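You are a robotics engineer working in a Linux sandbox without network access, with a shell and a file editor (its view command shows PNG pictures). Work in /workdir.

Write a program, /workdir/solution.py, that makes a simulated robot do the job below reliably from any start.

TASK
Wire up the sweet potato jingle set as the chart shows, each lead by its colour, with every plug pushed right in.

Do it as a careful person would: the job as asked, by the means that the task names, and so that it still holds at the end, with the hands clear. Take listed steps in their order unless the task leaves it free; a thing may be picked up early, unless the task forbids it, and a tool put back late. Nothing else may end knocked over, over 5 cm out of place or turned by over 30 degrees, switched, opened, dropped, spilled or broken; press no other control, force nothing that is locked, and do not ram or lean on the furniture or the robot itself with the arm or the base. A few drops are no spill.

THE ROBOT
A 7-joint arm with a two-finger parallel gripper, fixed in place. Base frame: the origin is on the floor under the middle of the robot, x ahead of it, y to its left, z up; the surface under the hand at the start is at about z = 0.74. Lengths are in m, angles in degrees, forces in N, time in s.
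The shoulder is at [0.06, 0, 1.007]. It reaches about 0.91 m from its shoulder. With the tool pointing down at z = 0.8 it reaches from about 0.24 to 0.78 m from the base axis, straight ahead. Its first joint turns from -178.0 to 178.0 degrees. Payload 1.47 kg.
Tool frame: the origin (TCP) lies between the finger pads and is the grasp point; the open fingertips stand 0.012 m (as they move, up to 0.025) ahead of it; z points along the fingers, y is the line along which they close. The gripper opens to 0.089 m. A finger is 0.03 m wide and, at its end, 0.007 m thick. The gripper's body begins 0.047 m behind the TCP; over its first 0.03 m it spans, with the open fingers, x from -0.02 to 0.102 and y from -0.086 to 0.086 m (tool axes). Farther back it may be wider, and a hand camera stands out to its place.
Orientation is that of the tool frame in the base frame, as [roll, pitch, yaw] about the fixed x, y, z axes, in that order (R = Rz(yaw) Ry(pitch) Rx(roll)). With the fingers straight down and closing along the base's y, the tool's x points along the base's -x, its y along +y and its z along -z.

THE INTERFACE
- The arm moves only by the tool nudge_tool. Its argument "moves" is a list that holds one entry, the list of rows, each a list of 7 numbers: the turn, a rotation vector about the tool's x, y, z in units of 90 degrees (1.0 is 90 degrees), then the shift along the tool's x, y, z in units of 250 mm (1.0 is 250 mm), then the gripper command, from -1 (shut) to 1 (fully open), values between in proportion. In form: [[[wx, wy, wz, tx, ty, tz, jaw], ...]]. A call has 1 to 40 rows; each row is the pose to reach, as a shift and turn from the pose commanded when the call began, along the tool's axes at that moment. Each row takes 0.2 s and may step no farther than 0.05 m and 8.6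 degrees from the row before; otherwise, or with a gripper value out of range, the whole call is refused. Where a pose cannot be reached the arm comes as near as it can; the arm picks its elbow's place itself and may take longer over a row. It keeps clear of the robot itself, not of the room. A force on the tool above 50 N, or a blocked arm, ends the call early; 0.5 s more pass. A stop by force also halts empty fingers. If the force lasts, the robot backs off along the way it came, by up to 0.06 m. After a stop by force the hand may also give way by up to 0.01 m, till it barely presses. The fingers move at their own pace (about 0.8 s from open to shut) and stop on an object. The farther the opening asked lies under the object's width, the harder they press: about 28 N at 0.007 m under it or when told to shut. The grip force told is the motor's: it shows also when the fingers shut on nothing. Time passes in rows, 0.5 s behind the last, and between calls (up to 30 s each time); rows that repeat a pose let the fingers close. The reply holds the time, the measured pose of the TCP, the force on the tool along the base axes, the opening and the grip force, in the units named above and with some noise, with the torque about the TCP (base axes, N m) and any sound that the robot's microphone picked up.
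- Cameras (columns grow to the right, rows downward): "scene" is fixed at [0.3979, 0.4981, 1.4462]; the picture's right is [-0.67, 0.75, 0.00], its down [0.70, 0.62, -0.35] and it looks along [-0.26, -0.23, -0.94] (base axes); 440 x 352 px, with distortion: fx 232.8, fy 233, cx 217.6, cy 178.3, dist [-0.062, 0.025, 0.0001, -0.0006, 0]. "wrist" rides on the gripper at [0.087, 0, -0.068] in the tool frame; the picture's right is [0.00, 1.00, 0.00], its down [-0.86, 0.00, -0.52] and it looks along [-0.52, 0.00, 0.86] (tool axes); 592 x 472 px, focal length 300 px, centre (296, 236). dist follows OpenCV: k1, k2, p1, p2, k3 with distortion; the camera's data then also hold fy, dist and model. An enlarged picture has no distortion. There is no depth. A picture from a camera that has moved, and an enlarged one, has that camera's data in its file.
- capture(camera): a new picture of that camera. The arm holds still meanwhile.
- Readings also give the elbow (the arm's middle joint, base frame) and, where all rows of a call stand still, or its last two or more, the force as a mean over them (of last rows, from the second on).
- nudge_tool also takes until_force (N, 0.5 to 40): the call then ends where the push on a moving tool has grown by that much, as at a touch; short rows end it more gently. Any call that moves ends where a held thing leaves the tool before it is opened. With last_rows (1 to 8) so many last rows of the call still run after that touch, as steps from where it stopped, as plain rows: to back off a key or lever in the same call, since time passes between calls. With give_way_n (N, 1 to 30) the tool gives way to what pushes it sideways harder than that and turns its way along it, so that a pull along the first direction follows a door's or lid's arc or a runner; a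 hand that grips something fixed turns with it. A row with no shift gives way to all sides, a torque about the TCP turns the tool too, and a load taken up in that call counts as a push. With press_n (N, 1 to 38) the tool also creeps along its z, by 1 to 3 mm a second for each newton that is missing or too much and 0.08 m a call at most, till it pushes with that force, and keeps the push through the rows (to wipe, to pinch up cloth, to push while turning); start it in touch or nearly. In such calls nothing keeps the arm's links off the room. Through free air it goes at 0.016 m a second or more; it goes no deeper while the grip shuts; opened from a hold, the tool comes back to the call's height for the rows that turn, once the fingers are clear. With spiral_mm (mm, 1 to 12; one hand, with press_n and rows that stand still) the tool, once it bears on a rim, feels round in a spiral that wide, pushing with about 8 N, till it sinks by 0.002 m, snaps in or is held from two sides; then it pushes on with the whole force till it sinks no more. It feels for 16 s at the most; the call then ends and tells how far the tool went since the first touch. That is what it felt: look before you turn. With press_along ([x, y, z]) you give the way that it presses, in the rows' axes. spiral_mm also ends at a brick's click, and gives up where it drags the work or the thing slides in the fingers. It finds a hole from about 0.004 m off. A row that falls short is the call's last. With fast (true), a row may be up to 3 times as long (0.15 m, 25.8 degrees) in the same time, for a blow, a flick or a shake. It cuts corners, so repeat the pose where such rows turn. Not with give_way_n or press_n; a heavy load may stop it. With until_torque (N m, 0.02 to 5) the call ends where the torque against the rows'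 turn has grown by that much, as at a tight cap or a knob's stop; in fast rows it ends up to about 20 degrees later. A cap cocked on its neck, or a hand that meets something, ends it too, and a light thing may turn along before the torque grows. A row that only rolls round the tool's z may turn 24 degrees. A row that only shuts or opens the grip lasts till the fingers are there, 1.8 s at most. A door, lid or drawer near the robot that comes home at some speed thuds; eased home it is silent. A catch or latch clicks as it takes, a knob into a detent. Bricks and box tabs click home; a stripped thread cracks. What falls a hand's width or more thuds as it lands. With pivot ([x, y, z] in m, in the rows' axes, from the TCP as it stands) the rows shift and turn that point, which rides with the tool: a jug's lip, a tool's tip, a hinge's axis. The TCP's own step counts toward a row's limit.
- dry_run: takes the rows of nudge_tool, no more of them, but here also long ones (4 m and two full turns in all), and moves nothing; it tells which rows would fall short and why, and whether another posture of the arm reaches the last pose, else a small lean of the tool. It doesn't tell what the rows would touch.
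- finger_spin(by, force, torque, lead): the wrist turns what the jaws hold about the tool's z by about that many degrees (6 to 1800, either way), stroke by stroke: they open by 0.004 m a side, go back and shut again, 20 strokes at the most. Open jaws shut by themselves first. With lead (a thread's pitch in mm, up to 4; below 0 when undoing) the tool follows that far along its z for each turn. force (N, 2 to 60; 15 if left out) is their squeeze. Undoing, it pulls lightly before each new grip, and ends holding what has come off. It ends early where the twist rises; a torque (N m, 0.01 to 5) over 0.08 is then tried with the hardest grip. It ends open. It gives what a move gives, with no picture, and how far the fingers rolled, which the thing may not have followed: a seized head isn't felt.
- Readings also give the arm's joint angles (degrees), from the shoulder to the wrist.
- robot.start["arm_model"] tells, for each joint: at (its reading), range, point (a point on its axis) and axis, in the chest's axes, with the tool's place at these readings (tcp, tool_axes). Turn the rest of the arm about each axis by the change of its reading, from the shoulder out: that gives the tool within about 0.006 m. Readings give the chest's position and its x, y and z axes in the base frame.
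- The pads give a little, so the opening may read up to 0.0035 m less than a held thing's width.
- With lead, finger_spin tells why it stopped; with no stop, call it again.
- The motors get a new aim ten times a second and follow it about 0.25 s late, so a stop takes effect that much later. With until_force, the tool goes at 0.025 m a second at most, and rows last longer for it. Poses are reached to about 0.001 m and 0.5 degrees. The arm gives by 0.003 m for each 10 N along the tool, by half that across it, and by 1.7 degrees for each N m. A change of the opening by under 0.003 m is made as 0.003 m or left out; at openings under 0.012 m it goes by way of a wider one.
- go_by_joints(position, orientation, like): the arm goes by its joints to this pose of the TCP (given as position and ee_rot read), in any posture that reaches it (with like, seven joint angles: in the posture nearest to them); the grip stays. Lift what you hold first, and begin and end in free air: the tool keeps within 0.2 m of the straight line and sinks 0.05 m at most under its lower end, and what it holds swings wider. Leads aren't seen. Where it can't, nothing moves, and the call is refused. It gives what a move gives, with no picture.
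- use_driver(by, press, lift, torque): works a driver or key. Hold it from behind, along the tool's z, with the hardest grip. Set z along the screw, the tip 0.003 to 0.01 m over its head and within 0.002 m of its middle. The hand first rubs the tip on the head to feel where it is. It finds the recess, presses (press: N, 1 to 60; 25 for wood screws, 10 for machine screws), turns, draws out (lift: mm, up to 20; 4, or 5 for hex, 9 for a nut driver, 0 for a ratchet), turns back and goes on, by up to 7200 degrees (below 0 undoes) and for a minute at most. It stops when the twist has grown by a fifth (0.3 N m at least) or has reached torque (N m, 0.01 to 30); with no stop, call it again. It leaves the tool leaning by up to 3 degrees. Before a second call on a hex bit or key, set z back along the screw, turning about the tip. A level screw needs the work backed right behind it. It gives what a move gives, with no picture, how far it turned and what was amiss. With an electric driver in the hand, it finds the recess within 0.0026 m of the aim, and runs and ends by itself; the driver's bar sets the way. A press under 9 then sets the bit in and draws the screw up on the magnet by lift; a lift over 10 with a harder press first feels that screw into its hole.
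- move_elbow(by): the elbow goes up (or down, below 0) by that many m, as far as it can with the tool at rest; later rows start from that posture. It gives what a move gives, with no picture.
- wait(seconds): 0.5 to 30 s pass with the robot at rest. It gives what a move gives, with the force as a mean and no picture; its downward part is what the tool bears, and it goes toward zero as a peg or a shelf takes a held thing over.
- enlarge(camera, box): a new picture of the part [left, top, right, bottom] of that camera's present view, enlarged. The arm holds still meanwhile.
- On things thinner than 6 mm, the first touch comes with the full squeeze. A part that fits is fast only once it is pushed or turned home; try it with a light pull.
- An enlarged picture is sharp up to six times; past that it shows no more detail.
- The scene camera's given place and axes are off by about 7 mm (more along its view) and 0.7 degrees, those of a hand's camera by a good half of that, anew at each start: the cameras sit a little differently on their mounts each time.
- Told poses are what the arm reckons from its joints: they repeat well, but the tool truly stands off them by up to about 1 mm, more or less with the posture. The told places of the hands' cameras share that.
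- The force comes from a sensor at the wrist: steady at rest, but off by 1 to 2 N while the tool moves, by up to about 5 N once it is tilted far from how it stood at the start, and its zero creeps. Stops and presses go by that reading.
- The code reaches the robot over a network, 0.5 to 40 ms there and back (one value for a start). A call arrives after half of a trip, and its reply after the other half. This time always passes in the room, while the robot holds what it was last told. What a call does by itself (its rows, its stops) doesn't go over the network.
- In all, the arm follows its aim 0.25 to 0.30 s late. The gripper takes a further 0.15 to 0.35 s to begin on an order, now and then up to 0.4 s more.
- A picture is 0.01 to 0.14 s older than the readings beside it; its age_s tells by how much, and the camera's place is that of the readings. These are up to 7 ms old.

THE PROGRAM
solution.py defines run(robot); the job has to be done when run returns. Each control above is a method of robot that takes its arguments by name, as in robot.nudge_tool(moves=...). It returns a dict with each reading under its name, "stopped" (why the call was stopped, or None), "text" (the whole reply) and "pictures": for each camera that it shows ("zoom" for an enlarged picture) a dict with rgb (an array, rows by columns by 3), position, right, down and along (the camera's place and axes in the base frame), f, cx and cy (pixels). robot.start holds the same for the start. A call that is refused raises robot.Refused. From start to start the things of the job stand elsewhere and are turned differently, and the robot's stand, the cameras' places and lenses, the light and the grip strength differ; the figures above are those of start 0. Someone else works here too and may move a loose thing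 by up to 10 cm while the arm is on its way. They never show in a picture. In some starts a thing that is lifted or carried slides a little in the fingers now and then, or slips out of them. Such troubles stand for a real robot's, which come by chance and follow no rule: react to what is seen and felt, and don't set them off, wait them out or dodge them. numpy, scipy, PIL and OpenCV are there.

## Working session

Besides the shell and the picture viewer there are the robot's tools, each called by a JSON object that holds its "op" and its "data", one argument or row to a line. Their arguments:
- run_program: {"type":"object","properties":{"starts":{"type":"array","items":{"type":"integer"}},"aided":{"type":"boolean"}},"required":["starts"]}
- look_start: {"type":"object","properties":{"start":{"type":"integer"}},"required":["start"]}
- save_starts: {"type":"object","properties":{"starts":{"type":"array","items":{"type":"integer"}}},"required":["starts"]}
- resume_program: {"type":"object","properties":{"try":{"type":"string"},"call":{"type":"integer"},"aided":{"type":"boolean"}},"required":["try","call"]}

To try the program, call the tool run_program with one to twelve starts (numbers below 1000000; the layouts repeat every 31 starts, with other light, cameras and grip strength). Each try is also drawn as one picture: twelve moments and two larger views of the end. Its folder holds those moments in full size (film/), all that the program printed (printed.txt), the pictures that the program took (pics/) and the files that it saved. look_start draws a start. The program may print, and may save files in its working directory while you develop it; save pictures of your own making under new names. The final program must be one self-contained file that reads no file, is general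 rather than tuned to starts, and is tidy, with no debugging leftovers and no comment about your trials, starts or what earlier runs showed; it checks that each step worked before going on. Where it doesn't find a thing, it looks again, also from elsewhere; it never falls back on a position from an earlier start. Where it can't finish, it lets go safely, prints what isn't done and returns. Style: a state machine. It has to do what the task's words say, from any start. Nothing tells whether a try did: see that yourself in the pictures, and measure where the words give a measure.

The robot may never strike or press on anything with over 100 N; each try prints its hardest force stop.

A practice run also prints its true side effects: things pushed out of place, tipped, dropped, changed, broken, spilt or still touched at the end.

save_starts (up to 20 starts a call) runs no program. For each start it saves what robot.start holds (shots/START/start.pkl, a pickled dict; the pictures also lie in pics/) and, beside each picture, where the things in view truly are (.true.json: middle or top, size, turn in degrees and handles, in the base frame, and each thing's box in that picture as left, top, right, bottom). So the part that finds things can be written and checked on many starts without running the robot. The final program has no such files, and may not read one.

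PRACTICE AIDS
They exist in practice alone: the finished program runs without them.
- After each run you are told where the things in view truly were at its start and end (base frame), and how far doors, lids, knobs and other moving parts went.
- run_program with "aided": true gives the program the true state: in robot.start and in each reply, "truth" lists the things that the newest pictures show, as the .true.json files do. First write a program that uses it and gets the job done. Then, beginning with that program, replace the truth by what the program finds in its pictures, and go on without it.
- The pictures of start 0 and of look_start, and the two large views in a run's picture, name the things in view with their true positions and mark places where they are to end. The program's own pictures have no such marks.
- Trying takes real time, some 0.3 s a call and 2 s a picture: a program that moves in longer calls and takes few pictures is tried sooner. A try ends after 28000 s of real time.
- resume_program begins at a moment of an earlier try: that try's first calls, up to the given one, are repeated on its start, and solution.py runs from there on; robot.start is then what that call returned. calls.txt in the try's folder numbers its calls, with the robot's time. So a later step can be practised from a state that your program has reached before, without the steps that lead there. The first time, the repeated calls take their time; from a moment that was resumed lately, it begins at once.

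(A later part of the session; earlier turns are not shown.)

View /tmp/m.png

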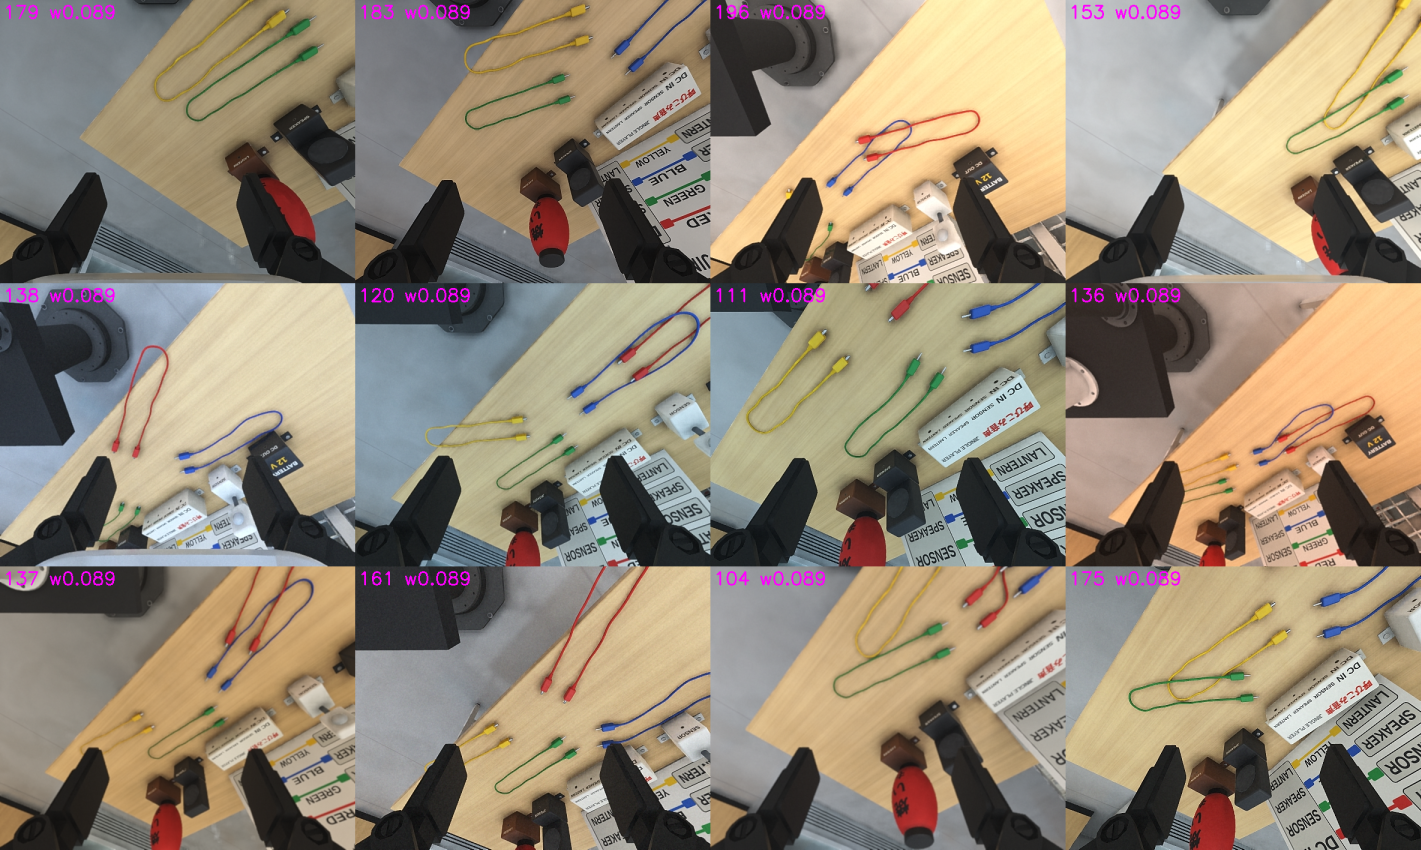

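```bash
cd /workdir && python3 dev/build.py dev && wc -l src/* solution.py && cat src/10_common.py src/20_calibration.py src/30_units.py
```

```text
1604 lines
   215 src/10_common.py
    67 src/20_calibration.py
   130 src/30_units.py
    80 src/32_sockets.py
   185 src/40_plugs.py
   154 src/50_hand.py
   211 src/60_planning.py
   514 src/70_job.py
  1604 solution.py
  3160 total
"""Wires up the jingle set: each lead goes from its unit to the player, as the chart shows.

Headings are in degrees about the vertical. The hand's heading is the way its camera looks, which
is also the way that a held plug points; its lean tips the fingers toward that heading.
"""
from dataclasses import dataclass, field

import cv2
import numpy as np
from scipy import ndimage
from scipy.optimize import least_squares
from scipy.spatial.transform import Rotation

UP = np.array([0.0, 0.0, 1.0])
FLIP = np.array([-1.0, 1.0, -1.0])
TABLE_Z = 0.74
SOCKET_Z = TABLE_Z + 0.034
LYING_Z = TABLE_Z + 0.007
CARRY_Z = TABLE_Z + 0.105
FREE_Z = TABLE_Z + 0.2
HIGH_Z = TABLE_Z + 0.32
HANGING_Z = TABLE_Z + 0.6
LEAD_SPAN = 0.48
SOCKET_PITCH = 0.0475
UNIT_DEPTH = 0.08
BARREL_RING = 0.00375
JACK_RING = 0.00275
COLOURS = ("red", "green", "blue", "yellow")
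CHART_ROWS = ("battery", "sensor", "speaker", "lantern")
TALL_PARTS = {"sensor": [(0.038, 0.075, 0.028, 0.152)], "speaker": [(0.036, 0.08, 0.037, 0.152)],
              "lantern": [(0.028, 0.13, 0.05, 0.18), (0.042, 0.12, 0.04, 0.225)],
              "player": [(0.14, 0.3, 0.3, 0.27)]}
MOST_TRIES = 24

SHOULDER = np.array([0.06, 0.0, 1.007])
UPPER_ARM, FOREARM, FOREARM_CRANK = 0.2977, 0.3512, 12.75
WRIST_BACK, WRIST_OFFSET = 0.247, 0.076
LONGEST_SPAN, WIDEST_TURN = 0.64, 173.0

FULL_OPENING = 0.0888
FINGER_TIP = 0.025
FINGER_HALF = 0.016
FINGER_ROOM = 0.007
CAMERA_IN_TOOL = np.array([0.0866, -0.0004, -0.0669])
CAMERA_TILT = 31.16
CAMERA_AXES = Rotation.from_euler("YZ", [-CAMERA_TILT, 90.0], degrees=True).as_matrix()

BODY_HALF = np.array([0.0138, 0.0069, 0.0069])
BODY_ROUND = 0.0028
SLEEVE_END = -0.024
CABLE_RADIUS = 0.002
NOSE_FREE = 0.003
AIMING_GAP = 0.028
HARDEST_PUSH = 38.0
PIN_LENGTH = {"red": 0.0095, "yellow": 0.0095, "green": 0.014, "blue": 0.014}
TRAILING_REACH = {"red": 0.63, "yellow": 0.63, "green": 0.595, "blue": 0.595}
FLAT_SPREAD = (5, 5, 0.01, 0.01, 0.01, 10)
TIPPED_SPREAD = (5, 5, 0.01, 10, 8, 10)
SEATED_SPREAD = (5, 1, 0.05, 10, 0.3, 1)
WOOD = np.array([205.0, 170.0, 115.0])


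# ---------------------------------------------------------------- geometry

def way(heading):
    angle = np.radians(heading)
    return np.array([np.cos(angle), np.sin(angle), 0.0])


def heading_of(vector):
    return float(np.degrees(np.arctan2(vector[1], vector[0])))


def wrap(angle):
    return (angle + 180.0) % 360.0 - 180.0


def at_height(point, z):
    return np.array([point[0], point[1], z])


def flat_distance(a, b):
    return float(np.hypot(a[0] - b[0], a[1] - b[1]))


def frame(heading, pitch=0.0, roll=0.0):
    """Axes (ahead, left, up) of a thing with that heading, its nose raised by pitch."""
    return Rotation.from_euler("ZYX", [heading, -pitch, roll], degrees=True).as_matrix()


def angles_of(axes):
    return Rotation.from_matrix(axes).as_euler("ZYX", degrees=True) * [1.0, -1.0, 1.0]


def tool_axes(angles):
    return frame(*angles) * FLIP


def grid(*axes):
    return np.stack(np.meshgrid(*axes, indexing="ij"), -1).reshape(-1, len(axes)).astype(float)


# ---------------------------------------------------------------- pictures

def sample(image, uv, outside=np.nan):
    """Values of a float image at pixel places of any shape (..., 2)."""
    uv = np.asarray(uv, np.float32)
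    flat = uv.reshape(-1, uv.shape[-2] if uv.ndim > 1 else 1, 2)
    values = cv2.remap(image, flat[..., 0], flat[..., 1], cv2.INTER_LINEAR,
                       borderMode=cv2.BORDER_CONSTANT, borderValue=(outside,) * 4)
    return values.reshape(uv.shape[:-1] + image.shape[2:])


def ramp(value, low, high):
    return np.clip((value - low) / (high - low), 0.0, 1.0).astype(np.float32)


class View:
    """A picture with its camera. mount is the camera's error (mm, degrees) in its own axes."""

    def __init__(self, picture, mount=np.zeros(6), gain=np.ones(3)):
        self.rgb = picture["rgb"].astype(np.float32) * np.asarray(gain, np.float32)
        self.f = picture["f"]
        self.centre = np.array([picture["cx"], picture["cy"]]) - 0.5
        u, _, v = np.linalg.svd(np.column_stack([picture[k] for k in ("right", "down", "along")]))
        self.told = np.array(picture["position"], float), u @ v
        self.tool_axes = self.told[1] @ CAMERA_AXES.T
        self.tcp = self.told[0] - self.tool_axes @ CAMERA_IN_TOOL
        self.maps = {}
        self.picture, self.mount, self.gain = picture, mount, gain  #dev
        self.set_mount(mount)

    def set_mount(self, mount):
        position, axes = self.told
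        self.position = position + axes @ mount[:3] * 1e-3
        self.axes = axes @ Rotation.from_rotvec(mount[3:], degrees=True).as_matrix()

    def project(self, points):
        local = (np.asarray(points) - self.position) @ self.axes
        return local[..., :2] / np.maximum(local[..., 2:], 1e-3) * self.f + self.centre

    def rays(self, uv):
        flat = (np.asarray(uv, float) - self.centre) / self.f
        return np.concatenate([flat, np.ones_like(flat[..., :1])], -1) @ self.axes.T

    def on_plane(self, uv, point, normal):
        rays = self.rays(uv)
        return self.position + rays * ((point - self.position) @ normal / (rays @ normal))[..., None]

    def on_level(self, uv, z):
        return self.on_plane(uv, UP * z, UP)

    def look_up(self, name, points, outside=np.nan):
        return sample(self.map(name), self.project(points), outside)

    def behind_fingers(self, points):
        """Which points the wide open fingers may hide."""
        slope = (self.project(points) - self.centre) / self.f
        return (slope[..., 1] > 0.1) & (np.abs(slope[..., 0]) > 0.3)

    def map(self, name):
        """How much each pixel looks like the named stuff, from 0 to 1."""
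        if name not in self.maps:
            self.maps[name] = self._make_map(name)
        return self.maps[name]

    def _make_map(self, name):
        if name == "grey":
            return self.rgb.mean(2) / 255.0
        if name == "finger":
            return ramp(cv2.GaussianBlur(self.rgb.max(2), (0, 0), 0.7), 120, 70)
        if name == "table":
            return cv2.medianBlur(np.uint8(self.map("wood") * 255), 11) / np.float32(255)
        if name == "lead":
            return np.max([self.map(colour) for colour in COLOURS], 0)
        r, g, b = cv2.split(cv2.GaussianBlur(self.rgb, (0, 0), 0.7))
        total = r + g + b + 20.0
        warm = (r - b) / total
        if name == "red":
            return ramp((r - g - np.abs(g - b)) / total, 0.08, 0.26)
        if name == "green":
            return ramp((g - np.maximum(r, b)) / total, 0.02, 0.16)
        if name == "blue":
            return ramp((b - np.maximum(r, g)) / total, 0.02, 0.18) * ramp(b - r, 10, 30)
        if name == "yellow":
            return ramp((np.minimum(r, g) - b) / total, 0.14, 0.24)
        if name == "wood":
            return (ramp(warm, 0.125, 0.15) * ramp(total, 170, 230) * ramp((r - g) / total, 0.17, 0.13)
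                    * (1 - self.map("lead")))
        if name == "white":
            return ramp(warm, 0.15, 0.125) * ramp(total, 220, 280) * (1 - self.map("lead"))
        if name == "black":
            return ramp(total, 260, 200) * ramp((r - g) / total, 0.13, 0.08)
        return ramp(total, 320, 260) * ramp((r - g) / total, 0.09, 0.14)  # brown


def wood_gain(rgb):
    """Colour gains that give the table its usual colour, or None where no table shows."""
    rgb = rgb.reshape(-1, 3)
    r, g, b = rgb.T
    wood = (r > g * 1.02) & (r < g * 1.45) & (g > b * 1.15) & (g < b * 2.0) & (r > 80)
    return WOOD / np.median(rgb[wood], 0) if wood.mean() > 0.05 else None


def find_edges(inside, rgb, uv, normals, reach):
    """Offsets along the normals to where the inside map ends; NaN where no such edge is."""
    steps = np.arange(-reach - 3.0, reach + 3.01, 0.5)
    places = uv[:, None] + normals[:, None] * steps[:, None]
    profile = sample(inside, places)
    falls = (profile[:, :-1] >= 0.5) & (profile[:, 1:] < 0.5) & (np.abs(steps[:-1]) <= reach)
    nearest = np.argmin(np.where(falls, np.abs(steps[:-1] + 0.25), np.inf), 1)
    slope = (np.diff(np.nan_to_num(sample(rgb, places)), axis=1) ** 2).sum(2)
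    weight = slope ** 2 * (np.abs(np.arange(len(steps) - 1) - nearest[:, None]) <= 5) + 1e-9
    offsets = (weight * (steps[:-1] + 0.25)).sum(1) / weight.sum(1)
    return np.where(falls.any(1) & np.isfinite(profile).all(1), offsets, np.nan)


# ---------------------------------------------------------------- the hand's camera

def edge_offsets(view, inside, edges, reach):
    """Finds model edges (point, direction, outward side) in a picture.

    Gives the found pixel places, the outward normals there and which edges were found.
    """
    uv = view.project(edges[:, 0])
    along = view.project(edges[:, 0] + edges[:, 1] * 1e-3) - uv
    normals = along[:, ::-1] * [1, -1] / np.linalg.norm(along, axis=1, keepdims=True)
    outward = view.project(edges[:, 0] + edges[:, 2] * 1e-3) - uv
    normals *= np.sign((outward * normals).sum(1, keepdims=True))
    offsets = find_edges(inside, view.rgb, uv, normals, reach)
    found = np.isfinite(offsets)
    return (uv + normals * offsets[:, None])[found], normals[found], found


def finger_edges(view, opening):
    """Points on the outline of the two fingers, each with its direction and outward side."""
    wide = opening > 0.05
    tip, pad = (9.8 if wide else 22.7), opening * 500.0
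    lines = [((15.9, pad + 3, tip), (15.9, pad + 6, tip), (0, 0, 1), 4),
             ((15.9, pad + 7, tip - 3), (15.9, pad + 7, tip - 11), (0, 1, 0), 6),
             ((9, pad, tip + 1), (-10, pad, tip + 1), (0, -1, 0), 8),
             ((-14.4, pad, tip - 6), (-14.4, pad, tip - 30), (0, -1, 0), 8),
             ((7.8, pad + 14, tip - 13), (7.8, pad + 14, tip - 25), (0, 1, 0), 8)]
    if not wide:
        lines.append(((7.8, pad + 8.3, tip - 8.9), (7.8, pad + 13, tip - 8.9), (0, 0, 1), 3))
    edges = np.array([(point * 1e-3, np.subtract(end, start) / 20.0, side)
                      for start, end, side, count in lines for point in np.linspace(start, end, count)])
    edges = np.concatenate([edges, edges * [1, -1, 1]]) @ view.tool_axes.T
    edges[:, 0] += view.tcp
    return edges


def fit_mount(shots):
    """The camera's error from (view, opening) pairs, or None where the fingers don't show well."""
    spread = np.array([3.0, 3.0, 5.0, 0.3, 0.3, 0.3])
    models = [(view, finger_edges(view, opening)) for view, opening in shots]
    shifts = grid(np.arange(-10, 11), np.arange(-10, 11), np.arange(-16, 17, 1.5))
    score = 0.0
    for view, edges in models:
        view.set_mount(np.zeros(6))
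        points = edges[:, 0] - (shifts @ view.axes.T * 1e-3)[:, None]
        score += (view.look_up("finger", points - edges[:, 2] * 0.001, 0.0)
                  - view.look_up("finger", points + edges[:, 2] * 0.001, 0.0)).sum(1)
    mount = np.r_[shifts[np.argmax(score)], 0.0, 0.0, 0.0]
    for reach in (10, 5, 3):
        seen = []
        for view, edges in models:
            view.set_mount(mount)
            uv, normals, found = edge_offsets(view, view.map("finger"), edges, reach)
            seen.append((view, edges[found, 0], uv, normals))

        def misfit(trial):
            parts = []
            for view, points, uv, normals in seen:
                view.set_mount(trial)
                parts.append(((view.project(points) - uv) * normals).sum(1) * 2000.0 / view.f)
            return np.concatenate(parts + [trial / spread])

        result = least_squares(misfit, mount, loss="soft_l1", max_nfev=20)
        mount = result.x
    matched = (np.abs(result.fun[:-6]) < 3.0).sum()
    return mount if matched > 0.65 * sum(len(edges) for _, edges in models) else None


# ---------------------------------------------------------------- units and chart

class Plan:
    """A square of the table as seen from above, in cells of that size."""

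    def __init__(self, centre, half, cell):
        self.corner, self.cell = at_height(centre, 0.0) - [half, half, 0.0], cell
        steps = np.arange(0.0, 2 * half, cell)
        self.points = self.corner + grid(steps, steps, [0.0]).reshape(len(steps), -1, 3)

    def layers(self, views, name, z):
        """The named map of each view at height z; NaN where the view doesn't show the place."""
        points = self.points + UP * z
        return np.array([np.where(view.behind_fingers(points), np.nan, view.look_up(name, points))
                         for view in views], np.float32)

    def best(self, score):
        return self.points.reshape(-1, 3)[np.argmax(score)]

    def distance(self, point):
        return np.linalg.norm((self.points - point)[..., :2], axis=-1)

    def offsets(self, reach, heading):
        """How far ahead and to the left each cell of a stencil lies."""
        steps = np.arange(-round(reach / self.cell), round(reach / self.cell) + 1) * self.cell
        local = grid(steps, steps, [0.0]).reshape(len(steps), -1, 3) @ frame(heading)
        return local[..., 0], local[..., 1]


def mean_under(image, stencil):
    return cv2.filter2D(image, -1, np.float32(stencil / stencil.sum()), borderType=cv2.BORDER_CONSTANT)


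def mean_seen(layers):
    return np.float32(np.nansum(layers, 0) / np.maximum(np.isfinite(layers).sum(0), 1))


def middle_of_leads(view, plan):
    """The middle of the leads that show on the table, or None where none does."""
    on_table = cv2.blur(mean_seen(plan.layers([view], "table", TABLE_Z)), (21, 21)) > 0.7
    weights = [mean_seen(plan.layers([view], colour, LYING_Z)) * on_table for colour in COLOURS]
    middles = [np.tensordot(weight, plan.points, 2) / weight.sum() for weight in weights if weight.sum() > 30]
    note("leads", [round(weight.sum()) for weight in weights])  #dev
    return np.mean(middles, 0) if middles else None


@dataclass
class Unit:
    """A box of the set. face is the middle of its socket row; heading leads into that face."""
    name: str
    colour: str
    width: float
    lean: float
    rings: tuple
    face: np.ndarray = None
    heading: float = 0.0

    def socket(self, index=0):
        """The mouth of a socket, counted from the left."""
        return self.face + way(self.heading + 90) * ((len(self.rings) - 1) / 2 - index) * SOCKET_PITCH

    def local(self, points):
        return (np.asarray(points) - at_height(self.face, TABLE_Z)) @ frame(self.heading)

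    def covers(self, points, margin=0.0):
        local = self.local(points)
        return ((np.abs(local[..., 0] - UNIT_DEPTH / 2) < UNIT_DEPTH / 2 + margin)
                & (np.abs(local[..., 1]) < self.width / 2 + margin))


def jingle_set():
    """The units in the order in which the set stands, from the left."""
    return [Unit("battery", "black", 0.07, 0.0, (BARREL_RING,)),
            Unit("sensor", "white", 0.05, 13.0, (JACK_RING,)),
            Unit("player", "white", 0.195, 3.0, (BARREL_RING, JACK_RING, JACK_RING, BARREL_RING)),
            Unit("speaker", "black", 0.07, 15.0, (JACK_RING,)),
            Unit("lantern", "brown", 0.07, 18.0, (BARREL_RING,))]


def footprint_score(plan, free, stuff, width, heading):
    """How well each cell suits as the middle of the face of a box with bare table around it."""
    ahead, left = plan.offsets(np.hypot(width / 2, 0.05) + 0.02, heading)
    beyond = np.maximum(np.abs(left) - width / 2, -ahead)
    inside = ramp(beyond, 0.002, -0.002) * (ahead < 0.05)
    rim = ramp(beyond, -0.002, 0.002) * (beyond < 0.018) * (ahead < 0.022)
    score = mean_under(stuff, inside) * mean_under(free, rim * (ahead < 0))
    for end in (left > width / 2 - 0.02, left < 0.02 - width / 2):
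        score *= mean_under(free, rim * end * (ahead > 0)) * mean_under(1 - free, inside * end * (ahead < 0.02))
    return np.sqrt(np.maximum(score, 0.0))


def row_beside(player, plan, scores):
    """The best places of the other units in a row with the player, and their summed score."""
    units, local = jingle_set(), player.local(plan.points)
    found, total = {"player": player}, 0.0
    for side, wing in ((1, units[1::-1]), (-1, units[3:])):
        edge = player.width / 2
        for unit in wing:
            gap = side * local[..., 1] - edge - unit.width / 2
            score = scores[unit.name] * ((np.abs(local[..., 0]) < 0.05) & (gap > 0.02) & (gap < 0.16))
            if score.max() < 0.2:
                break
            unit.face, unit.heading = plan.best(score) + UP * SOCKET_Z, player.heading
            found[unit.name], total = unit, total + score.max()
            edge = side * player.local(unit.face)[1] + unit.width / 2
    return found, total


def find_units(views, bearing):
    """Rough places of the units by their footprints; those that don't show are left out."""
    plan = Plan(way(bearing) * 0.6, 0.56, 0.004)
    levels = TABLE_Z + np.array([0.005, 0.02, 0.035])
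    free = np.nan_to_num(np.concatenate([plan.layers(views, "table", z) for z in levels[:2]])).max(0)
    stuff = {colour: (1 - free) * mean_seen(np.concatenate([plan.layers(views, colour, z) for z in levels]))
             for colour in ("white", "black", "brown")}
    best, best_total = {}, 0.0
    for heading in bearing + np.arange(-45, 46, 3):
        scores = {unit.name: footprint_score(plan, free, stuff[unit.colour], unit.width, heading)
                  for unit in jingle_set()}
        left_over = scores["player"]
        while left_over.max() > 0.2:
            player = jingle_set()[2]
            player.face, player.heading = plan.best(left_over) + UP * SOCKET_Z, float(heading)
            found, total = row_beside(player, plan, scores)
            if total + 2 * left_over.max() > best_total:
                best, best_total = found, total + 2 * left_over.max()
            left_over = left_over * (plan.distance(player.face) > 0.08)
    return best
```

```bash
cd /workdir && cat src/32_sockets.py src/40_plugs.py
```

```text
def face_image(view, name, centre, heading, across, heights):
    """The named map on an upright plane through centre: one row for each height above it."""
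    points = centre + heights[:, None, None] * UP + across[:, None] * way(heading + 90)
    return view.look_up(name, points), points


def find_ring(view, centre, heading, radius, reach, surround=0.01):
    """The mouth of the socket near centre, or None: a dark spot in a lighter ring on a plain face."""
    cell = 0.0002
    steps = np.arange(-reach - surround, reach + surround, cell)
    grey, points = face_image(view, "grey", centre, heading, steps, steps)
    light = cv2.GaussianBlur(np.log(np.nan_to_num(grey) + 0.1), (0, 0), 1.0)
    middle = cv2.GaussianBlur(light, (0, 0), radius / cell / 3)
    rises = np.array([ndimage.shift(light, way(angle)[:2] * (radius - 0.0001) / cell, order=1, mode="nearest")
                      - middle for angle in range(0, 360, 20)])
    distance = np.linalg.norm(grid(*[np.arange(-surround, surround + cell / 2, cell)] * 2), axis=1)
    around = ((distance > radius + 0.0012) & (distance < surround)).reshape(2 * round(surround / cell) + 1, -1)
    clutter = mean_under(np.abs(light - middle), around) + 0.005
    score = np.minimum(np.sort(rises, 0)[2], 0.5) / clutter * (np.abs(points - centre).max(2) < reach)
    find_ring.dbg = score.max(), clutter.ravel()[np.argmax(score)], (score * (np.linalg.norm(points - points.reshape(-1, 3)[np.argmax(score)], axis=2) > .004)).max()  #dev
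    if score.max() < 7.0:
        return None
    near = np.linalg.norm(points - points.reshape(-1, 3)[np.argmax(score)], axis=2) < 0.002
    strength = rises.mean(0) * near
    weight = np.maximum(strength - 0.85 * strength.max(), 0.0)
    return view.on_level(view.project(np.tensordot(weight, points, 2) / weight.sum()), SOCKET_Z)


def face_heading(view, unit):
    """The heading at which the edges and the lettering of a face lie most nearly level."""
    across = np.arange(0.005 - unit.width / 2, unit.width / 2 - 0.005, 0.0005)
    heights = np.arange(-0.04, 0.035, 0.00025)
    headings = unit.heading + np.arange(-12, 12.1, 0.25)
    sharpness = []
    for heading in headings:
        grey, _ = face_image(view, "grey", unit.face, heading, across, heights)
        lead, _ = face_image(view, "lead", unit.face, heading, across, heights)
        plain = cv2.dilate(np.nan_to_num(lead), np.ones((13, 5))) < 0.6
        sharpness.append((np.nansum(np.gradient(grey, axis=0) * plain, 1) ** 2).sum())
    return float(headings[np.argmax(ndimage.gaussian_filter1d(sharpness, 2.0))])


def refine_unit(view, unit, reach=0.022):
    """Sets the unit's face and heading from a near view of its sockets; tells whether they showed."""
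    mouths = {index: find_ring(view, unit.socket(index), unit.heading, radius, reach)
              for index, radius in enumerate(unit.rings)}
    mouths = {index: mouth for index, mouth in mouths.items() if mouth is not None}
    if len(mouths) < min(len(unit.rings), 3):
        return False
    if len(mouths) > 1:
        pitch = np.polyfit(list(mouths), np.array(list(mouths.values())), 1)[0]
        unit.pitch = np.linalg.norm(pitch)  #dev
        if abs(np.linalg.norm(pitch) - SOCKET_PITCH) > 0.002:
            return False
        unit.heading = heading_of(pitch) + 90.0
    shifts = np.array([mouth - unit.socket(index) for index, mouth in mouths.items()])
    unit.face = unit.face + shifts.mean(0)
    if len(mouths) == 1:
        unit.heading = face_heading(view, unit)
    return np.ptp(shifts, axis=0).max() < 0.003


def read_chart(view, player):
    """The colours of the chart's lines from the top down, or None where they don't all show."""
    across, heights = np.arange(-0.16, 0.16, 0.002), np.arange(-0.1, 0.22, 0.002)
    lines = []
    for colour in COLOURS:
        image, _ = face_image(view, colour, player.face + way(player.heading) * 0.19, player.heading,
                              across, heights)
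        bars = cv2.morphologyEx(cv2.dilate(np.nan_to_num(image), np.ones((7, 1))), cv2.MORPH_OPEN, np.ones((1, 35)))
        labels, count = ndimage.label(bars > 0.12)
        if count == 0:
            return None
        strongest = 1 + np.argmax(ndimage.sum(bars, labels, range(1, count + 1)))
        lines.append((*ndimage.center_of_mass(labels == strongest), colour))
    rows, columns, colours = zip(*sorted(lines, reverse=True))
    gaps = -np.diff(rows)
    return colours if gaps.min() > max(8, 0.5 * gaps.max()) and np.ptp(columns) < 30 else None


# ---------------------------------------------------------------- plugs

@dataclass
class Plug:
    """A plug's body: its middle, and its axes (along the pin, left, up)."""
    colour: str
    centre: np.ndarray
    axes: np.ndarray

    @property
    def heading(self):
        return heading_of(self.axes[:, 0])

    @property
    def width(self):
        """How wide the body is from side to side: the more so, the more it is rolled onto an edge."""
        return 2 * np.abs(way(self.heading + 90) @ self.axes) @ BODY_HALF

    def along(self, distance):
        return self.centre + self.axes[:, 0] * distance

    def changed(self, change):
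        """The plug shifted (mm) and turned (degrees) in its own axes."""
        return Plug(self.colour, self.centre + self.axes @ change[:3] * 1e-3,
                    self.axes @ Rotation.from_rotvec(change[3:6], degrees=True).as_matrix())

    def turned_round(self):
        return Plug(self.colour, self.centre, self.axes * [-1, -1, 1])

    def resting(self):
        """The plug at the height at which it touches the table."""
        body = np.abs(self.axes[2]) @ (BODY_HALF - BODY_ROUND) + BODY_ROUND
        ends = 0.0015 - self.axes[2, 0] * np.array([BODY_HALF[0] + PIN_LENGTH[self.colour], SLEEVE_END - 0.01])
        return Plug(self.colour, at_height(self.centre, TABLE_Z + max(body, *ends)), self.axes)

    def seen_from(self, origin, axes):
        return Plug(self.colour, (self.centre - origin) @ axes, axes.T @ self.axes)

    def placed_at(self, origin, axes):
        return Plug(self.colour, origin + axes @ self.centre, axes @ self.axes)

    def distance(self, points):
        """How far points lie outside the body and its sleeve."""
        local = (points - self.centre) @ self.axes
        body = np.linalg.norm(np.maximum(np.abs(local) - BODY_HALF + BODY_ROUND, 0.0), axis=-1) - BODY_ROUND
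        x = np.clip(local[..., 0], SLEEVE_END - 0.01, 0.0)
        sleeve = np.linalg.norm(local - x[..., None] * [1, 0, 0], axis=-1) - sleeve_radius(x)
        return np.minimum(body, sleeve)

    def outline(self, camera):
        """Points of the outline seen from the camera, each with its direction and outward side."""
        eye, core, edges = (camera - self.centre) @ self.axes, BODY_HALF - BODY_ROUND, []
        corners = grid(*[(-1, 1)] * 3) * core

        def outward(point, direction):
            normal = np.cross(direction, eye - point)
            return normal / np.linalg.norm(normal)

        for direction in np.concatenate([np.eye(3), -np.eye(3)]):
            if abs(direction @ eye) > 0.93 * np.linalg.norm(eye):
                continue
            middles = corners * (direction == 0)
            middle = max(middles, key=lambda m: ((m - middles) @ outward(m, direction)).min())
            side = outward(middle, direction)
            edges += [(middle + direction * core * share + side * BODY_ROUND, direction, side)
                      for share in np.linspace(-1, 1, 7)]
            if direction[0]:
                edges += [([x, 0, 0] + side * sleeve_radius(x), direction, side)
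                          for x in np.linspace(SLEEVE_END + 0.001, -0.017, 4)]
        aside = outward(0.0, np.eye(3)[0])
        ahead = -outward(0.0, aside)
        for angle in (20, 45, 135, 155, 170, -170, -155, -135, -45, -20):
            side = way(angle)[:2] @ [ahead, aside]
            edges.append((corners[np.argmax(corners @ side)] + side * BODY_ROUND, outward(0.0, side), side))
        edges = np.array(edges) @ self.axes.T
        edges[:, 0] += self.centre
        beside = edges[:, 0] + edges[:, 2] * 0.0008
        sight = (beside - camera) / np.linalg.norm(beside - camera, axis=1, keepdims=True)
        clear = self.distance(beside[:, None] + sight[:, None] * np.linspace(-0.03, 0.03, 31)[:, None])
        return edges[clear.min(1) > 0.0003]


def sleeve_radius(x):
    return np.interp(x, [SLEEVE_END - 0.002, SLEEVE_END, -BODY_HALF[0]], [0.002, 0.00275, 0.0042])


def spot_plugs(plan, image, colour):
    """Plugs that lie on the table in a plan of one colour, the clearest first."""
    best, headings = np.zeros_like(image), np.zeros_like(image)
    for heading in range(0, 360, 10):
        ahead, left = plan.offsets(0.034, heading)
        aside = np.abs(left)
        body = mean_under(image, (np.abs(ahead) < 0.0135) & (aside < 0.007))
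        flanks = mean_under(image, (np.abs(ahead + 0.004) < 0.017) & (np.abs(aside - 0.011) < 0.003))
        nose = mean_under(image, (np.abs(ahead - 0.02) < 0.004) & (aside < 0.005))
        sleeve = mean_under(image, (np.abs(ahead + 0.023) < 0.007) & (aside < 0.002))
        score = body ** 2 * (1 - 0.7 * flanks) * (1 - 0.8 * nose) * (0.5 + 0.5 * sleeve)
        headings[score > best] = heading
        best = np.maximum(best, score)
    plugs = []
    while best.max() > 0.16 and len(plugs) < 4:
        centre = plan.best(best) + UP * LYING_Z
        plugs.append(Plug(colour, centre, frame(headings.ravel()[np.argmax(best)])))
        plugs[-1].score = best.max()  #dev
        best *= plugs[-1].distance(plan.points + UP * LYING_Z) > 0.004
    return plugs


def fit_plug(view, guess, spread):
    """The plug fitted to its outline in the view, and the share of that outline that was found.

    spread tells how far it may well be from the guess (mm and degrees, in its own axes).
    """
    change, spread = np.zeros(7), np.r_[spread, 0.1]
    for reach in (0.005, 0.003, 0.0015, 0.001):
        plug = guess.changed(change)
        edges = plug.outline(view.position)
        pixels = max(2.0, round(reach * view.f / np.linalg.norm(plug.centre - view.position)))
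        uv, normals, found = edge_offsets(view, view.map(plug.colour), edges, pixels)
        across = np.cross(view.rays(uv + normals[:, ::-1] * [-1, 1]), view.rays(uv))
        across /= np.linalg.norm(across, axis=1, keepdims=True)
        marks = (edges[found, 0] - plug.centre) @ plug.axes

        def gaps(trial):
            moved = guess.changed(trial)
            return ((moved.centre + marks @ moved.axes.T - view.position) * across).sum(1) * 1e3 + trial[6]

        change = least_squares(lambda trial: np.r_[gaps(trial) / (250 * reach), trial / spread], change,
                               loss="soft_l1", max_nfev=15).x
    fit_plug.dbg = change, 0  #dev
    return guess.changed(change), (np.abs(gaps(change)) < 0.5).sum() / len(edges)


def fit_lying(view, guess):
    """A plug that rests on the table, flat or tipped or rolled by its cable, and how well it fits."""
    level = Plug(guess.colour, guess.centre, frame(guess.heading))
    flat, fits = fit_plug(view, level.resting(), FLAT_SPREAD), []
    if flat[1] > 0.9:
        return flat
    for roll, tip in grid((-15, 15), (-10, 5, 20)):
        plug, _ = fit_plug(view, level.changed(np.array([0, 0, 0, roll, tip, 0])).resting(), TIPPED_SPREAD)
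        fits.append(fit_plug(view, plug.resting(), TIPPED_SPREAD))
    tipped = max(fits, key=lambda fit: fit[1])
    return tipped if tipped[1] > flat[1] + 0.1 else flat


def fit_seated(view, guess):
    """A plug in a socket, rolled as guessed or with an edge on top, and how well it fits."""
    fits = [fit_plug(view, guess.changed(np.array([0, 0, 0, roll, 0, 0])), SEATED_SPREAD) for roll in (0, 45)]
    return fits[1] if fits[1][1] > fits[0][1] + 0.1 else fits[0]


def fit_held(view, guess):
    """A plug between the fingers, slid and tipped till its ends match the view, and how well they do."""
    ahead = np.cross(guess.axes[:, 1], view.position - guess.centre)
    ahead /= np.linalg.norm(ahead)
    changes = grid(np.arange(-9, 9.1, 0.25), np.arange(-30, 31, 1.5))
    axes = guess.axes @ Rotation.from_euler("y", changes[:, 1:], degrees=True).as_matrix()

    def edge(x, asides, z, beyond, outward):
        marks = grid([x], np.r_[asides, np.negative(asides)], [z]) * 1e-3
        points = guess.centre + changes[:, :1, None] * guess.axes[:, 0] * 1e-3 + marks @ axes.transpose(0, 2, 1)
        inner, outer = (np.mean([view.look_up(guess.colour, points + ahead * (beyond + side * step) * 1e-3, 0.0)
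                                 for step in (0.2, 0.5, 1.0)], (0, 2)) for side in (-outward, outward))
        return np.maximum(inner - outer, 0.0)

    (length, _, height), radius = (BODY_HALF - BODY_ROUND) * 1e3, BODY_ROUND * 1e3
    nose, rear = edge(length, (1, 3), height, radius, 1), edge(-length, (4.0, 4.5), -height, -radius, -1)
    sleeve = edge(SLEEVE_END * 1e3, np.arange(1.6, 3.2, 0.25), 0.0, -0.9, -2)
    unchanged = (changes[:, 1] == 0) * np.where(np.abs(changes[:, 0]) < 1.6, 0.8, 0.3)
    score = nose * (rear / 2 + 2 * sleeve + unchanged)
    slide, tip = changes[np.argmax(score)]
    fit_plug.dbg = np.r_[slide, -tip, np.array([nose, rear, sleeve])[:, np.argmax(score)]], 0  #dev
    return guess.changed(np.array([slide, 0, 0, 0, tip, 0])), score.max()


def cable_offset(view, piece):
    """How far to the side of where it was thought to be a piece of cable lies, or None where it doesn't show."""
    aside = np.arange(-0.012, 0.0121, 0.0005)
    points = grid(np.arange(-0.012, 0.004, 0.001), aside, [TABLE_Z + CABLE_RADIUS - LYING_Z]) @ piece.axes.T
    profile = view.look_up(piece.colour, piece.centre + points, 0.0).reshape(-1, len(aside)).mean(0)
    profile = ndimage.gaussian_filter1d(profile, 3.0, mode="constant") * (1 - 20 * np.abs(aside))
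    return piece.axes[:, 1] * aside[np.argmax(profile)] if profile.max() > 0.2 else None
```

```bash
cd /workdir && cat src/50_hand.py src/60_planning.py
```

```text
# ---------------------------------------------------------------- the hand

def radial(position):
    return heading_of(position - SHOULDER)


def wrist_heading(position, heading):
    """The heading as the wrist counts it at that place: its stop lies on the way out from the shoulder."""
    return radial(position) + (heading - radial(position)) % 360.0


def posture(position, angles):
    """The span from shoulder to wrist and the last joint's angle at that pose, with the elbow on top."""
    x, y, z = tool_axes(angles).T
    outward = way(radial(position))
    for _ in range(8):
        wrist = position - WRIST_BACK * z - WRIST_OFFSET * outward - SHOULDER
        span = np.linalg.norm(wrist)
        bend = np.arccos(np.clip((span ** 2 + FOREARM ** 2 - UPPER_ARM ** 2) / (2 * span * FOREARM), -1, 1))
        forearm = frame(heading_of(wrist), np.degrees(np.arcsin(wrist[2] / span) - bend) - FOREARM_CRANK)[:, 0]
        outward = forearm - z * (forearm @ z)
        outward /= np.linalg.norm(outward)
    upright = radial(position) + 180.0 - angles[0]
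    return span, upright + wrap(heading_of([outward @ x, -outward @ y]) - upright)


def within_reach(position, angles):
    span, turn = posture(position, angles)
    return span < LONGEST_SPAN and abs(turn) < WIDEST_TURN


def drawn_in(position, angles):
    """The position, drawn toward the shoulder till the arm need not stretch."""
    while posture(position, angles)[0] > LONGEST_SPAN - 0.02:
        position = position + (SHOULDER - position) * 0.01
    return position


def tilt_of(angles):
    return Rotation.from_matrix(frame(*angles) @ frame(angles[0]).T).as_rotvec(degrees=True)


def camera_pose(target, heading, dip, distance):
    """The pose from which the camera looks down by dip at the target, as near that heading as can be."""
    for change in (0, -6, 6, -12, 12, -20, 20):
        angles = np.array([heading + change, 90.0 - dip - CAMERA_TILT, 0.0])
        position = target - tool_axes(angles) @ (CAMERA_IN_TOOL + CAMERA_AXES[:, 2] * distance)
        angles[0] = wrist_heading(position, angles[0])
        if within_reach(position, angles):
            break
    return position, angles


class Hand:
    """Moves the tool to places with angles (heading, lean, roll), and takes pictures."""

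    def __init__(self, robot):
        self.robot = robot
        self.mount, self.gain = np.zeros(6), np.ones(3)
        self.opening, self.heard_snap = FULL_OPENING, False
        self.whole = robot.capture(camera="wrist")["pictures"]["wrist"]
        self._read(robot.start)

    def _call(self, control, **arguments):
        """Uses a control that moves the arm; tells whether it ran to its end."""
        try:
            reply = control(**arguments)
        except self.robot.Refused:
            note("!! refused", arguments.keys())  #dev
            return False
        self._read(reply)
        return not reply["stopped"] and "out of reach" not in reply["text"]

    def _read(self, reply):
        self.heard_snap |= "heard: snap" in reply.get("text", "")
        self.position, self.force = np.array(reply["position"], float), np.array(reply["force"], float)
        self.width, self.joints = reply["width"], np.array(reply["joint angles"], float)
        self.axes = Rotation.from_euler("xyz", reply["ee_rot"], degrees=True).as_matrix()
        self.angles = angles_of(self.axes * FLIP)
        counted = radial(self.position) + 180.0 - self.joints[6]
        self.angles[0] = counted + wrap(self.angles[0] - counted)

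    def heading_at(self, place):
        """The heading nearest to the present one that the wrist can hold with ease at that place."""
        return float(np.clip(self.angles[0], radial(place) + 20, radial(place) + 340))

    def _rows(self, position, angles, shares):
        jaw = float(np.clip(2 * self.opening / FULL_OPENING - 1, -1, 1))
        start, end = (np.r_[tilt_of(pose), pose[0]] for pose in (self.angles, angles))
        rows = []
        for share in shares:
            *tilt, heading = start + (end - start) * share
            axes = Rotation.from_rotvec(tilt, degrees=True).as_matrix() @ tool_axes([heading])
            turn = Rotation.from_matrix(self.axes.T @ axes).as_rotvec(degrees=True)
            shift = (position - self.position) @ self.axes * share
            rows.append([*map(float, turn / 90.0), *map(float, shift / 0.25), jaw])
        return rows

    def move(self, position=None, angles=None, step=0.04, hold=0, **options):
        """Goes in a straight line, turning evenly; tells whether nothing stopped it."""
        position = self.position if position is None else np.asarray(position, float)
        angles = self.angles if angles is None else np.asarray(angles, float)
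        for _ in range(8):
            turn = np.linalg.norm(tilt_of(angles) - tilt_of(self.angles) + UP * (angles[0] - self.angles[0]))
            count = 1 + int(max(np.linalg.norm(position - self.position) / step, turn / 7.5))
            shares = np.minimum(np.arange(1, count + hold + 1) / count, 1.0)
            if not self._call(self.robot.nudge_tool, moves=[self._rows(position, angles, shares[:40])], **options):
                break
            if len(shares) <= 40:
                return True
        return False

    def settle(self, position, angles):
        """Comes down gently on a near pose; tells how far off it ends."""
        self.move(position + UP * 0.018, angles, step=0.015, hold=1)
        for _ in range(2):
            self.move(position, angles, step=0.003, hold=2, until_force=5)
            if np.linalg.norm(position - self.position) < 0.001:
                break
        return np.linalg.norm(position - self.position)

    def straighten(self, position, angles):
        """Rises and goes to a high pose by the joints, so that the elbow ends on top."""
        if self.position[2] < HIGH_Z - 0.01:
            self.move(at_height(self.position, HIGH_Z))
        orientation = Rotation.from_matrix(tool_axes(angles)).as_euler("xyz", degrees=True)
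        like = [radial(position), 0.0, 0.0, 110.0, 0.0, 70.0, float(np.clip(posture(position, angles)[1], -175, 175))]
        if not self._call(self.robot.go_by_joints, position=position.tolist(), orientation=orientation.tolist(),
                          like=like):
            self.move(angles=(radial(self.position) + 180.0, 0.0, 0.0))

    def set_opening(self, opening):
        rows = 3 + int(abs(opening - self.width) / 0.02)
        self.opening = opening
        self.move(hold=rows)

    def look(self, box=None):
        if box is None:
            picture = self.robot.capture(camera="wrist")["pictures"]["wrist"]
        else:
            picture = self.robot.enlarge(camera="wrist", box=[int(edge) for edge in box])["pictures"]["zoom"]
        return View(picture, self.mount, self.gain)

    def look_at(self, point, size):
        """An enlarged picture of about that width round a point."""
        whole = self.whole
        limits = np.array(whole["rgb"].shape[1::-1], float)
        local = ((point - self.position) @ self.axes - CAMERA_IN_TOOL) @ CAMERA_AXES - self.mount[:3] * 1e-3
        scale = whole["f"] / max(local[2], 0.03)
        half = limits / 2 * np.clip(size * scale / limits[0], 1 / 6, 1)
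        centre = np.clip(local[:2] * scale + [whole["cx"], whole["cy"]], half, limits - half)
        return self.look([*(centre - half), *(centre + half)])


# ---------------------------------------------------------------- planning

HAND_POINTS = np.concatenate([
    grid((-0.016, 0.016), (-0.024, 0.0, 0.024), (0.024, 0.01, -0.01, -0.03)),
    grid((-0.012, 0.012), (-0.031, 0.031), (0.012, 0.0, -0.015)),
    grid((-0.02, 0.0, 0.02), np.linspace(-0.062, 0.062, 7), (-0.045, -0.07, -0.1)),
    grid((0.045, 0.07, 0.102), (-0.02, 0.0, 0.02), (-0.055, -0.095)),
    grid((-0.063, -0.04), (-0.018, 0.0, 0.018), (-0.088, -0.12)),
    grid((-0.04, 0.0, 0.04), (-0.04, 0.0, 0.04), (-0.13, -0.16, -0.19, -0.22))])


def clearance(units, position, angles):
    """How near the hand at that pose comes to the units."""
    points, nearest = position + HAND_POINTS @ tool_axes(angles).T, []
    for unit in units.values():
        local = unit.local(points)
        boxes = [(0.0, UNIT_DEPTH, unit.width / 2, 0.065), (0.03, 0.05, unit.width / 2 + 0.025, 0.005)]
        for front, back, half, top in boxes + TALL_PARTS.get(unit.name, []):
            beyond = np.maximum([front, -half, -1.0] - local, local - [back, half, top])
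            nearest.append((np.linalg.norm(np.maximum(beyond, 0), axis=1) + np.minimum(beyond.max(1), 0)).min())
    return min(nearest)


def finger_clearance(plug, position, angles):
    """How near the half open fingers at that pose come to a plug."""
    places = np.linspace(SLEEVE_END, BODY_HALF[0], 10)
    local = (np.array([plug.along(x) for x in places]) - position) @ tool_axes(angles)
    beyond = np.maximum(np.c_[np.abs(local[:, :2]), local[:, 2]] - [FINGER_HALF, 0.026, FINGER_TIP], 0.0)
    return (np.linalg.norm(beyond, axis=1) - np.where(places > -BODY_HALF[0], BODY_HALF[1], CABLE_RADIUS)).min()


@dataclass
class Socket:
    """A socket and the colour of the lead that belongs in it."""
    unit: Unit
    index: int
    colour: str
    filled: bool = False
    snapped: bool = False
    roll: float = 0.0

    def __post_init__(self):
        self.mouth = self.unit.socket(self.index)
        self.stances = self.find_stances()

    @property
    def inward(self):
        return way(self.unit.heading)

    def plug(self, gap=0.0, roll=0.0):
        """A plug in line with the socket, its body that far from the face."""
        return Plug(self.colour, self.mouth - self.inward * (BODY_HALF[0] + gap), frame(self.unit.heading, 0, roll))

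    def gap(self, plug):
        return (self.mouth - plug.along(BODY_HALF[0])) @ self.inward

    def pose(self, held, gap, roll, heading):
        """The hand's pose, near that heading, that lines the held plug up with the socket."""
        plug = self.plug(gap, roll)
        axes = plug.axes @ held.axes.T
        angles = angles_of(axes * FLIP)
        angles[0] = heading + wrap(angles[0] - heading)
        return plug.centre - axes @ held.centre, angles

    def find_stances(self):
        """Heading, lean and roll for each way round that the wrist can turn to this socket, the easiest first."""
        options = grid(np.arange(self.unit.lean, 35, 2), np.arange(-28, 29, 4))
        costs = 2 * options[:, 0] + np.abs(options[:, 1]) + options[:, 1] ** 2 / 40
        straight, stances = radial(self.mouth) + wrap(self.unit.heading - radial(self.mouth)), {}
        for lean, roll in options[np.argsort(costs)]:
            for heading in {straight, straight + 360.0} - set(stances):
                if (not stances or abs(roll) <= 20) and all(
                        within_reach(*self.pose(usual_hold(lean), gap, roll, heading)) for gap in (-0.01, 0.04)):
                    stances[heading] = heading, lean, roll
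        return list(stances.values())


@dataclass
class Lead:
    """A lead with its two sockets: first that of its unit, then that of the player."""
    colour: str
    sockets: list
    tries: int = 0
    misses: int = 0
    landings: list = field(default_factory=list)

    @property
    def seated(self):
        return [socket for socket in self.sockets if socket.filled]

    @property
    def empty(self):
        return [socket for socket in self.sockets if not socket.filled]

    @property
    def is_open(self):
        return bool(self.empty) and self.tries < MOST_TRIES and all(socket.stances for socket in self.sockets)

    @property
    def outward(self):
        """The way along the row from the player to the lead's unit."""
        return way(heading_of(self.sockets[0].mouth - self.sockets[1].mouth))

    def stance_for(self, plug):
        """The stance at the next socket; with the other end seated, the one that twists the lead least."""
        socket = self.empty[0]
        if not self.seated:
            return socket.stances[0]
        sense = np.sign((self.seated[0].mouth - socket.mouth) @ way(socket.unit.heading + 90))
        start = grip_pose(plug, socket.unit.lean)[1][0]
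        return min(socket.stances, key=lambda stance: abs(stance[0] - start - 60 * sense))

    def course(self):
        """Points along the V in which the lead will lie once it is plugged in."""
        ends = [socket.mouth - socket.inward * 0.05 for socket in self.sockets]
        sag = np.sqrt(max((LEAD_SPAN - 0.08) ** 2 - flat_distance(*ends) ** 2, 0.0)) / 2
        return np.concatenate([np.linspace(end, np.mean(ends, 0) - self.sockets[0].inward * sag, 20) for end in ends])


def usual_hold(lean, above=0.0015):
    """A plug in the tool's axes, held by its rear so that the fingers end that far above its underside."""
    axes = tool_axes([0.0, lean])
    corners = np.array([[-FINGER_HALF, 0, FINGER_TIP], [FINGER_HALF, 0, FINGER_TIP]]) @ axes.T
    tcp = [BODY_HALF[0] - NOSE_FREE - corners[:, 0].max(), 0.0, above - BODY_HALF[2] - corners[:, 2].min()]
    return Plug("", np.zeros(3), np.eye(3)).seen_from(np.array(tcp), axes)


def grip_pose(plug, lean, above=0.0015):
    """The hand's pose that takes a lying plug so; askew where the wrist's stop is in the way."""
    heading, pitch, _ = angles_of(plug.axes)
    for askew in (0, -4, 4, -8, 8, -12, 12):
        angles = np.array([heading + askew, lean + pitch, 0.0])
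        position = plug.centre - tool_axes(angles) @ usual_hold(lean, above).centre
        position[2] = max(position[2], TABLE_Z + above + finger_drop(angles))
        angles[0] = wrist_heading(position, angles[0])
        if within_reach(position, angles):
            break
    return position, angles


def finger_drop(angles):
    """How far the fingers reach down from the TCP."""
    return np.abs(tool_axes(angles)[2]) @ [FINGER_HALF, FINGER_HALF, FINGER_TIP]


class Table:
    """What lies on a part of the table, as some views from one place show it."""

    def __init__(self, views, plan, units):
        self.views, self.plan = views, plan
        self.depth = -units["player"].local(plan.points)[..., 0]
        open_ground = self.depth > -0.02
        for unit in units.values():
            open_ground &= ~unit.covers(plan.points)
        self.leads = {colour: mean_seen(plan.layers(views, colour, LYING_Z)) * open_ground for colour in COLOURS}
        self.wood = mean_seen(plan.layers(views, "table", TABLE_Z)) > 0.5
        self.edge_depth = np.percentile(np.r_[self.depth[self.wood], 0.0], 99.5)

    def shown_at(self, point):
        """Where a raised point shows in the plan."""
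        return self.views[0].on_level(self.views[0].project(point), LYING_Z)

    def lead_at(self, colour, points):
        return sample(self.leads[colour], ((points - self.plan.corner) / self.plan.cell)[..., 1::-1], 0.0)

    def loose_plugs(self, colour, filled):
        """The plugs of that colour, but for those in the filled sockets."""
        seated = [self.shown_at(socket.plug().centre) for socket in filled]
        plugs = spot_plugs(self.plan, self.leads[colour], colour)
        return [plug for plug in plugs if all(flat_distance(plug.centre, s) > 0.015 for s in seated)][:2 - len(seated)]

    def cover(self, plug, ahead, left, colours=COLOURS):
        """The area in square mm that leads cover in a rectangle beside a plug."""
        points = grid(np.arange(*ahead, 0.001), np.arange(*sorted(left), 0.001), [0.0]) @ frame(plug.heading).T
        return float(np.any([self.lead_at(colour, plug.centre + points) > 0.3 for colour in colours], 0).sum())

    def crowding(self, plug):
        """How much of other leads lies on a plug, and how much of any where the fingers go."""
        finger = BODY_HALF[1] + np.array([0.004, FINGER_ROOM + 0.01])
        return (self.cover(plug, (-0.022, 0.013), (-0.001, 0.0015), set(COLOURS) - {plug.colour}),
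                sum(self.cover(plug, (-0.022, 0.014), side * finger) for side in (1, -1)))

    def others(self, colour):
        return np.max([self.leads[other] for other in COLOURS if other != colour], 0)

    def pinch_places(self, colour):
        """Straight pieces of a cable with room for the fingers, the best first, each given as a plug."""
        plan, own, others = self.plan, np.minimum(self.leads[colour], 0.5), self.others(colour)
        best, headings = np.zeros_like(own), np.zeros_like(own)
        for heading in range(0, 180, 10):
            ahead, aside = np.abs(plan.offsets(0.04, heading))
            clutter = (mean_under(own, (ahead < 0.02) & (aside > 0.007) & (aside < 0.022))
                       + mean_under(others, (ahead < 0.028) & (aside < 0.025)))
            score = mean_under(own, (ahead < 0.02) & (aside < 0.0015)) / (1 + 30 * clutter)
            headings[score > best] = heading
            best = np.maximum(best, score)
        best *= (0.5 + ramp(self.depth, 0.05, 0.12)) * (self.depth < self.edge_depth - 0.01)
        for plug in self.loose_plugs(colour, []):
            best *= plan.distance(plug.centre) > 0.035
        while best.max() > 0.04:
            centre = plan.best(best) + UP * LYING_Z
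            yield Plug(colour, centre, frame(headings.ravel()[np.argmax(best)]))
            best *= plan.distance(centre) > 0.015

    def bare_spot(self, colour, cost):
        """A place for a plug that is clear of the other leads, of the units and of the edge, and costs little."""
        room = ndimage.distance_transform_edt(self.others(colour) < 0.3) * self.plan.cell
        astray = np.maximum(0.0, np.maximum(0.11 - self.depth, self.depth - self.edge_depth + 0.08))
        return self.plan.best(np.minimum(room, 0.06) - astray - cost) + UP * LYING_Z
```

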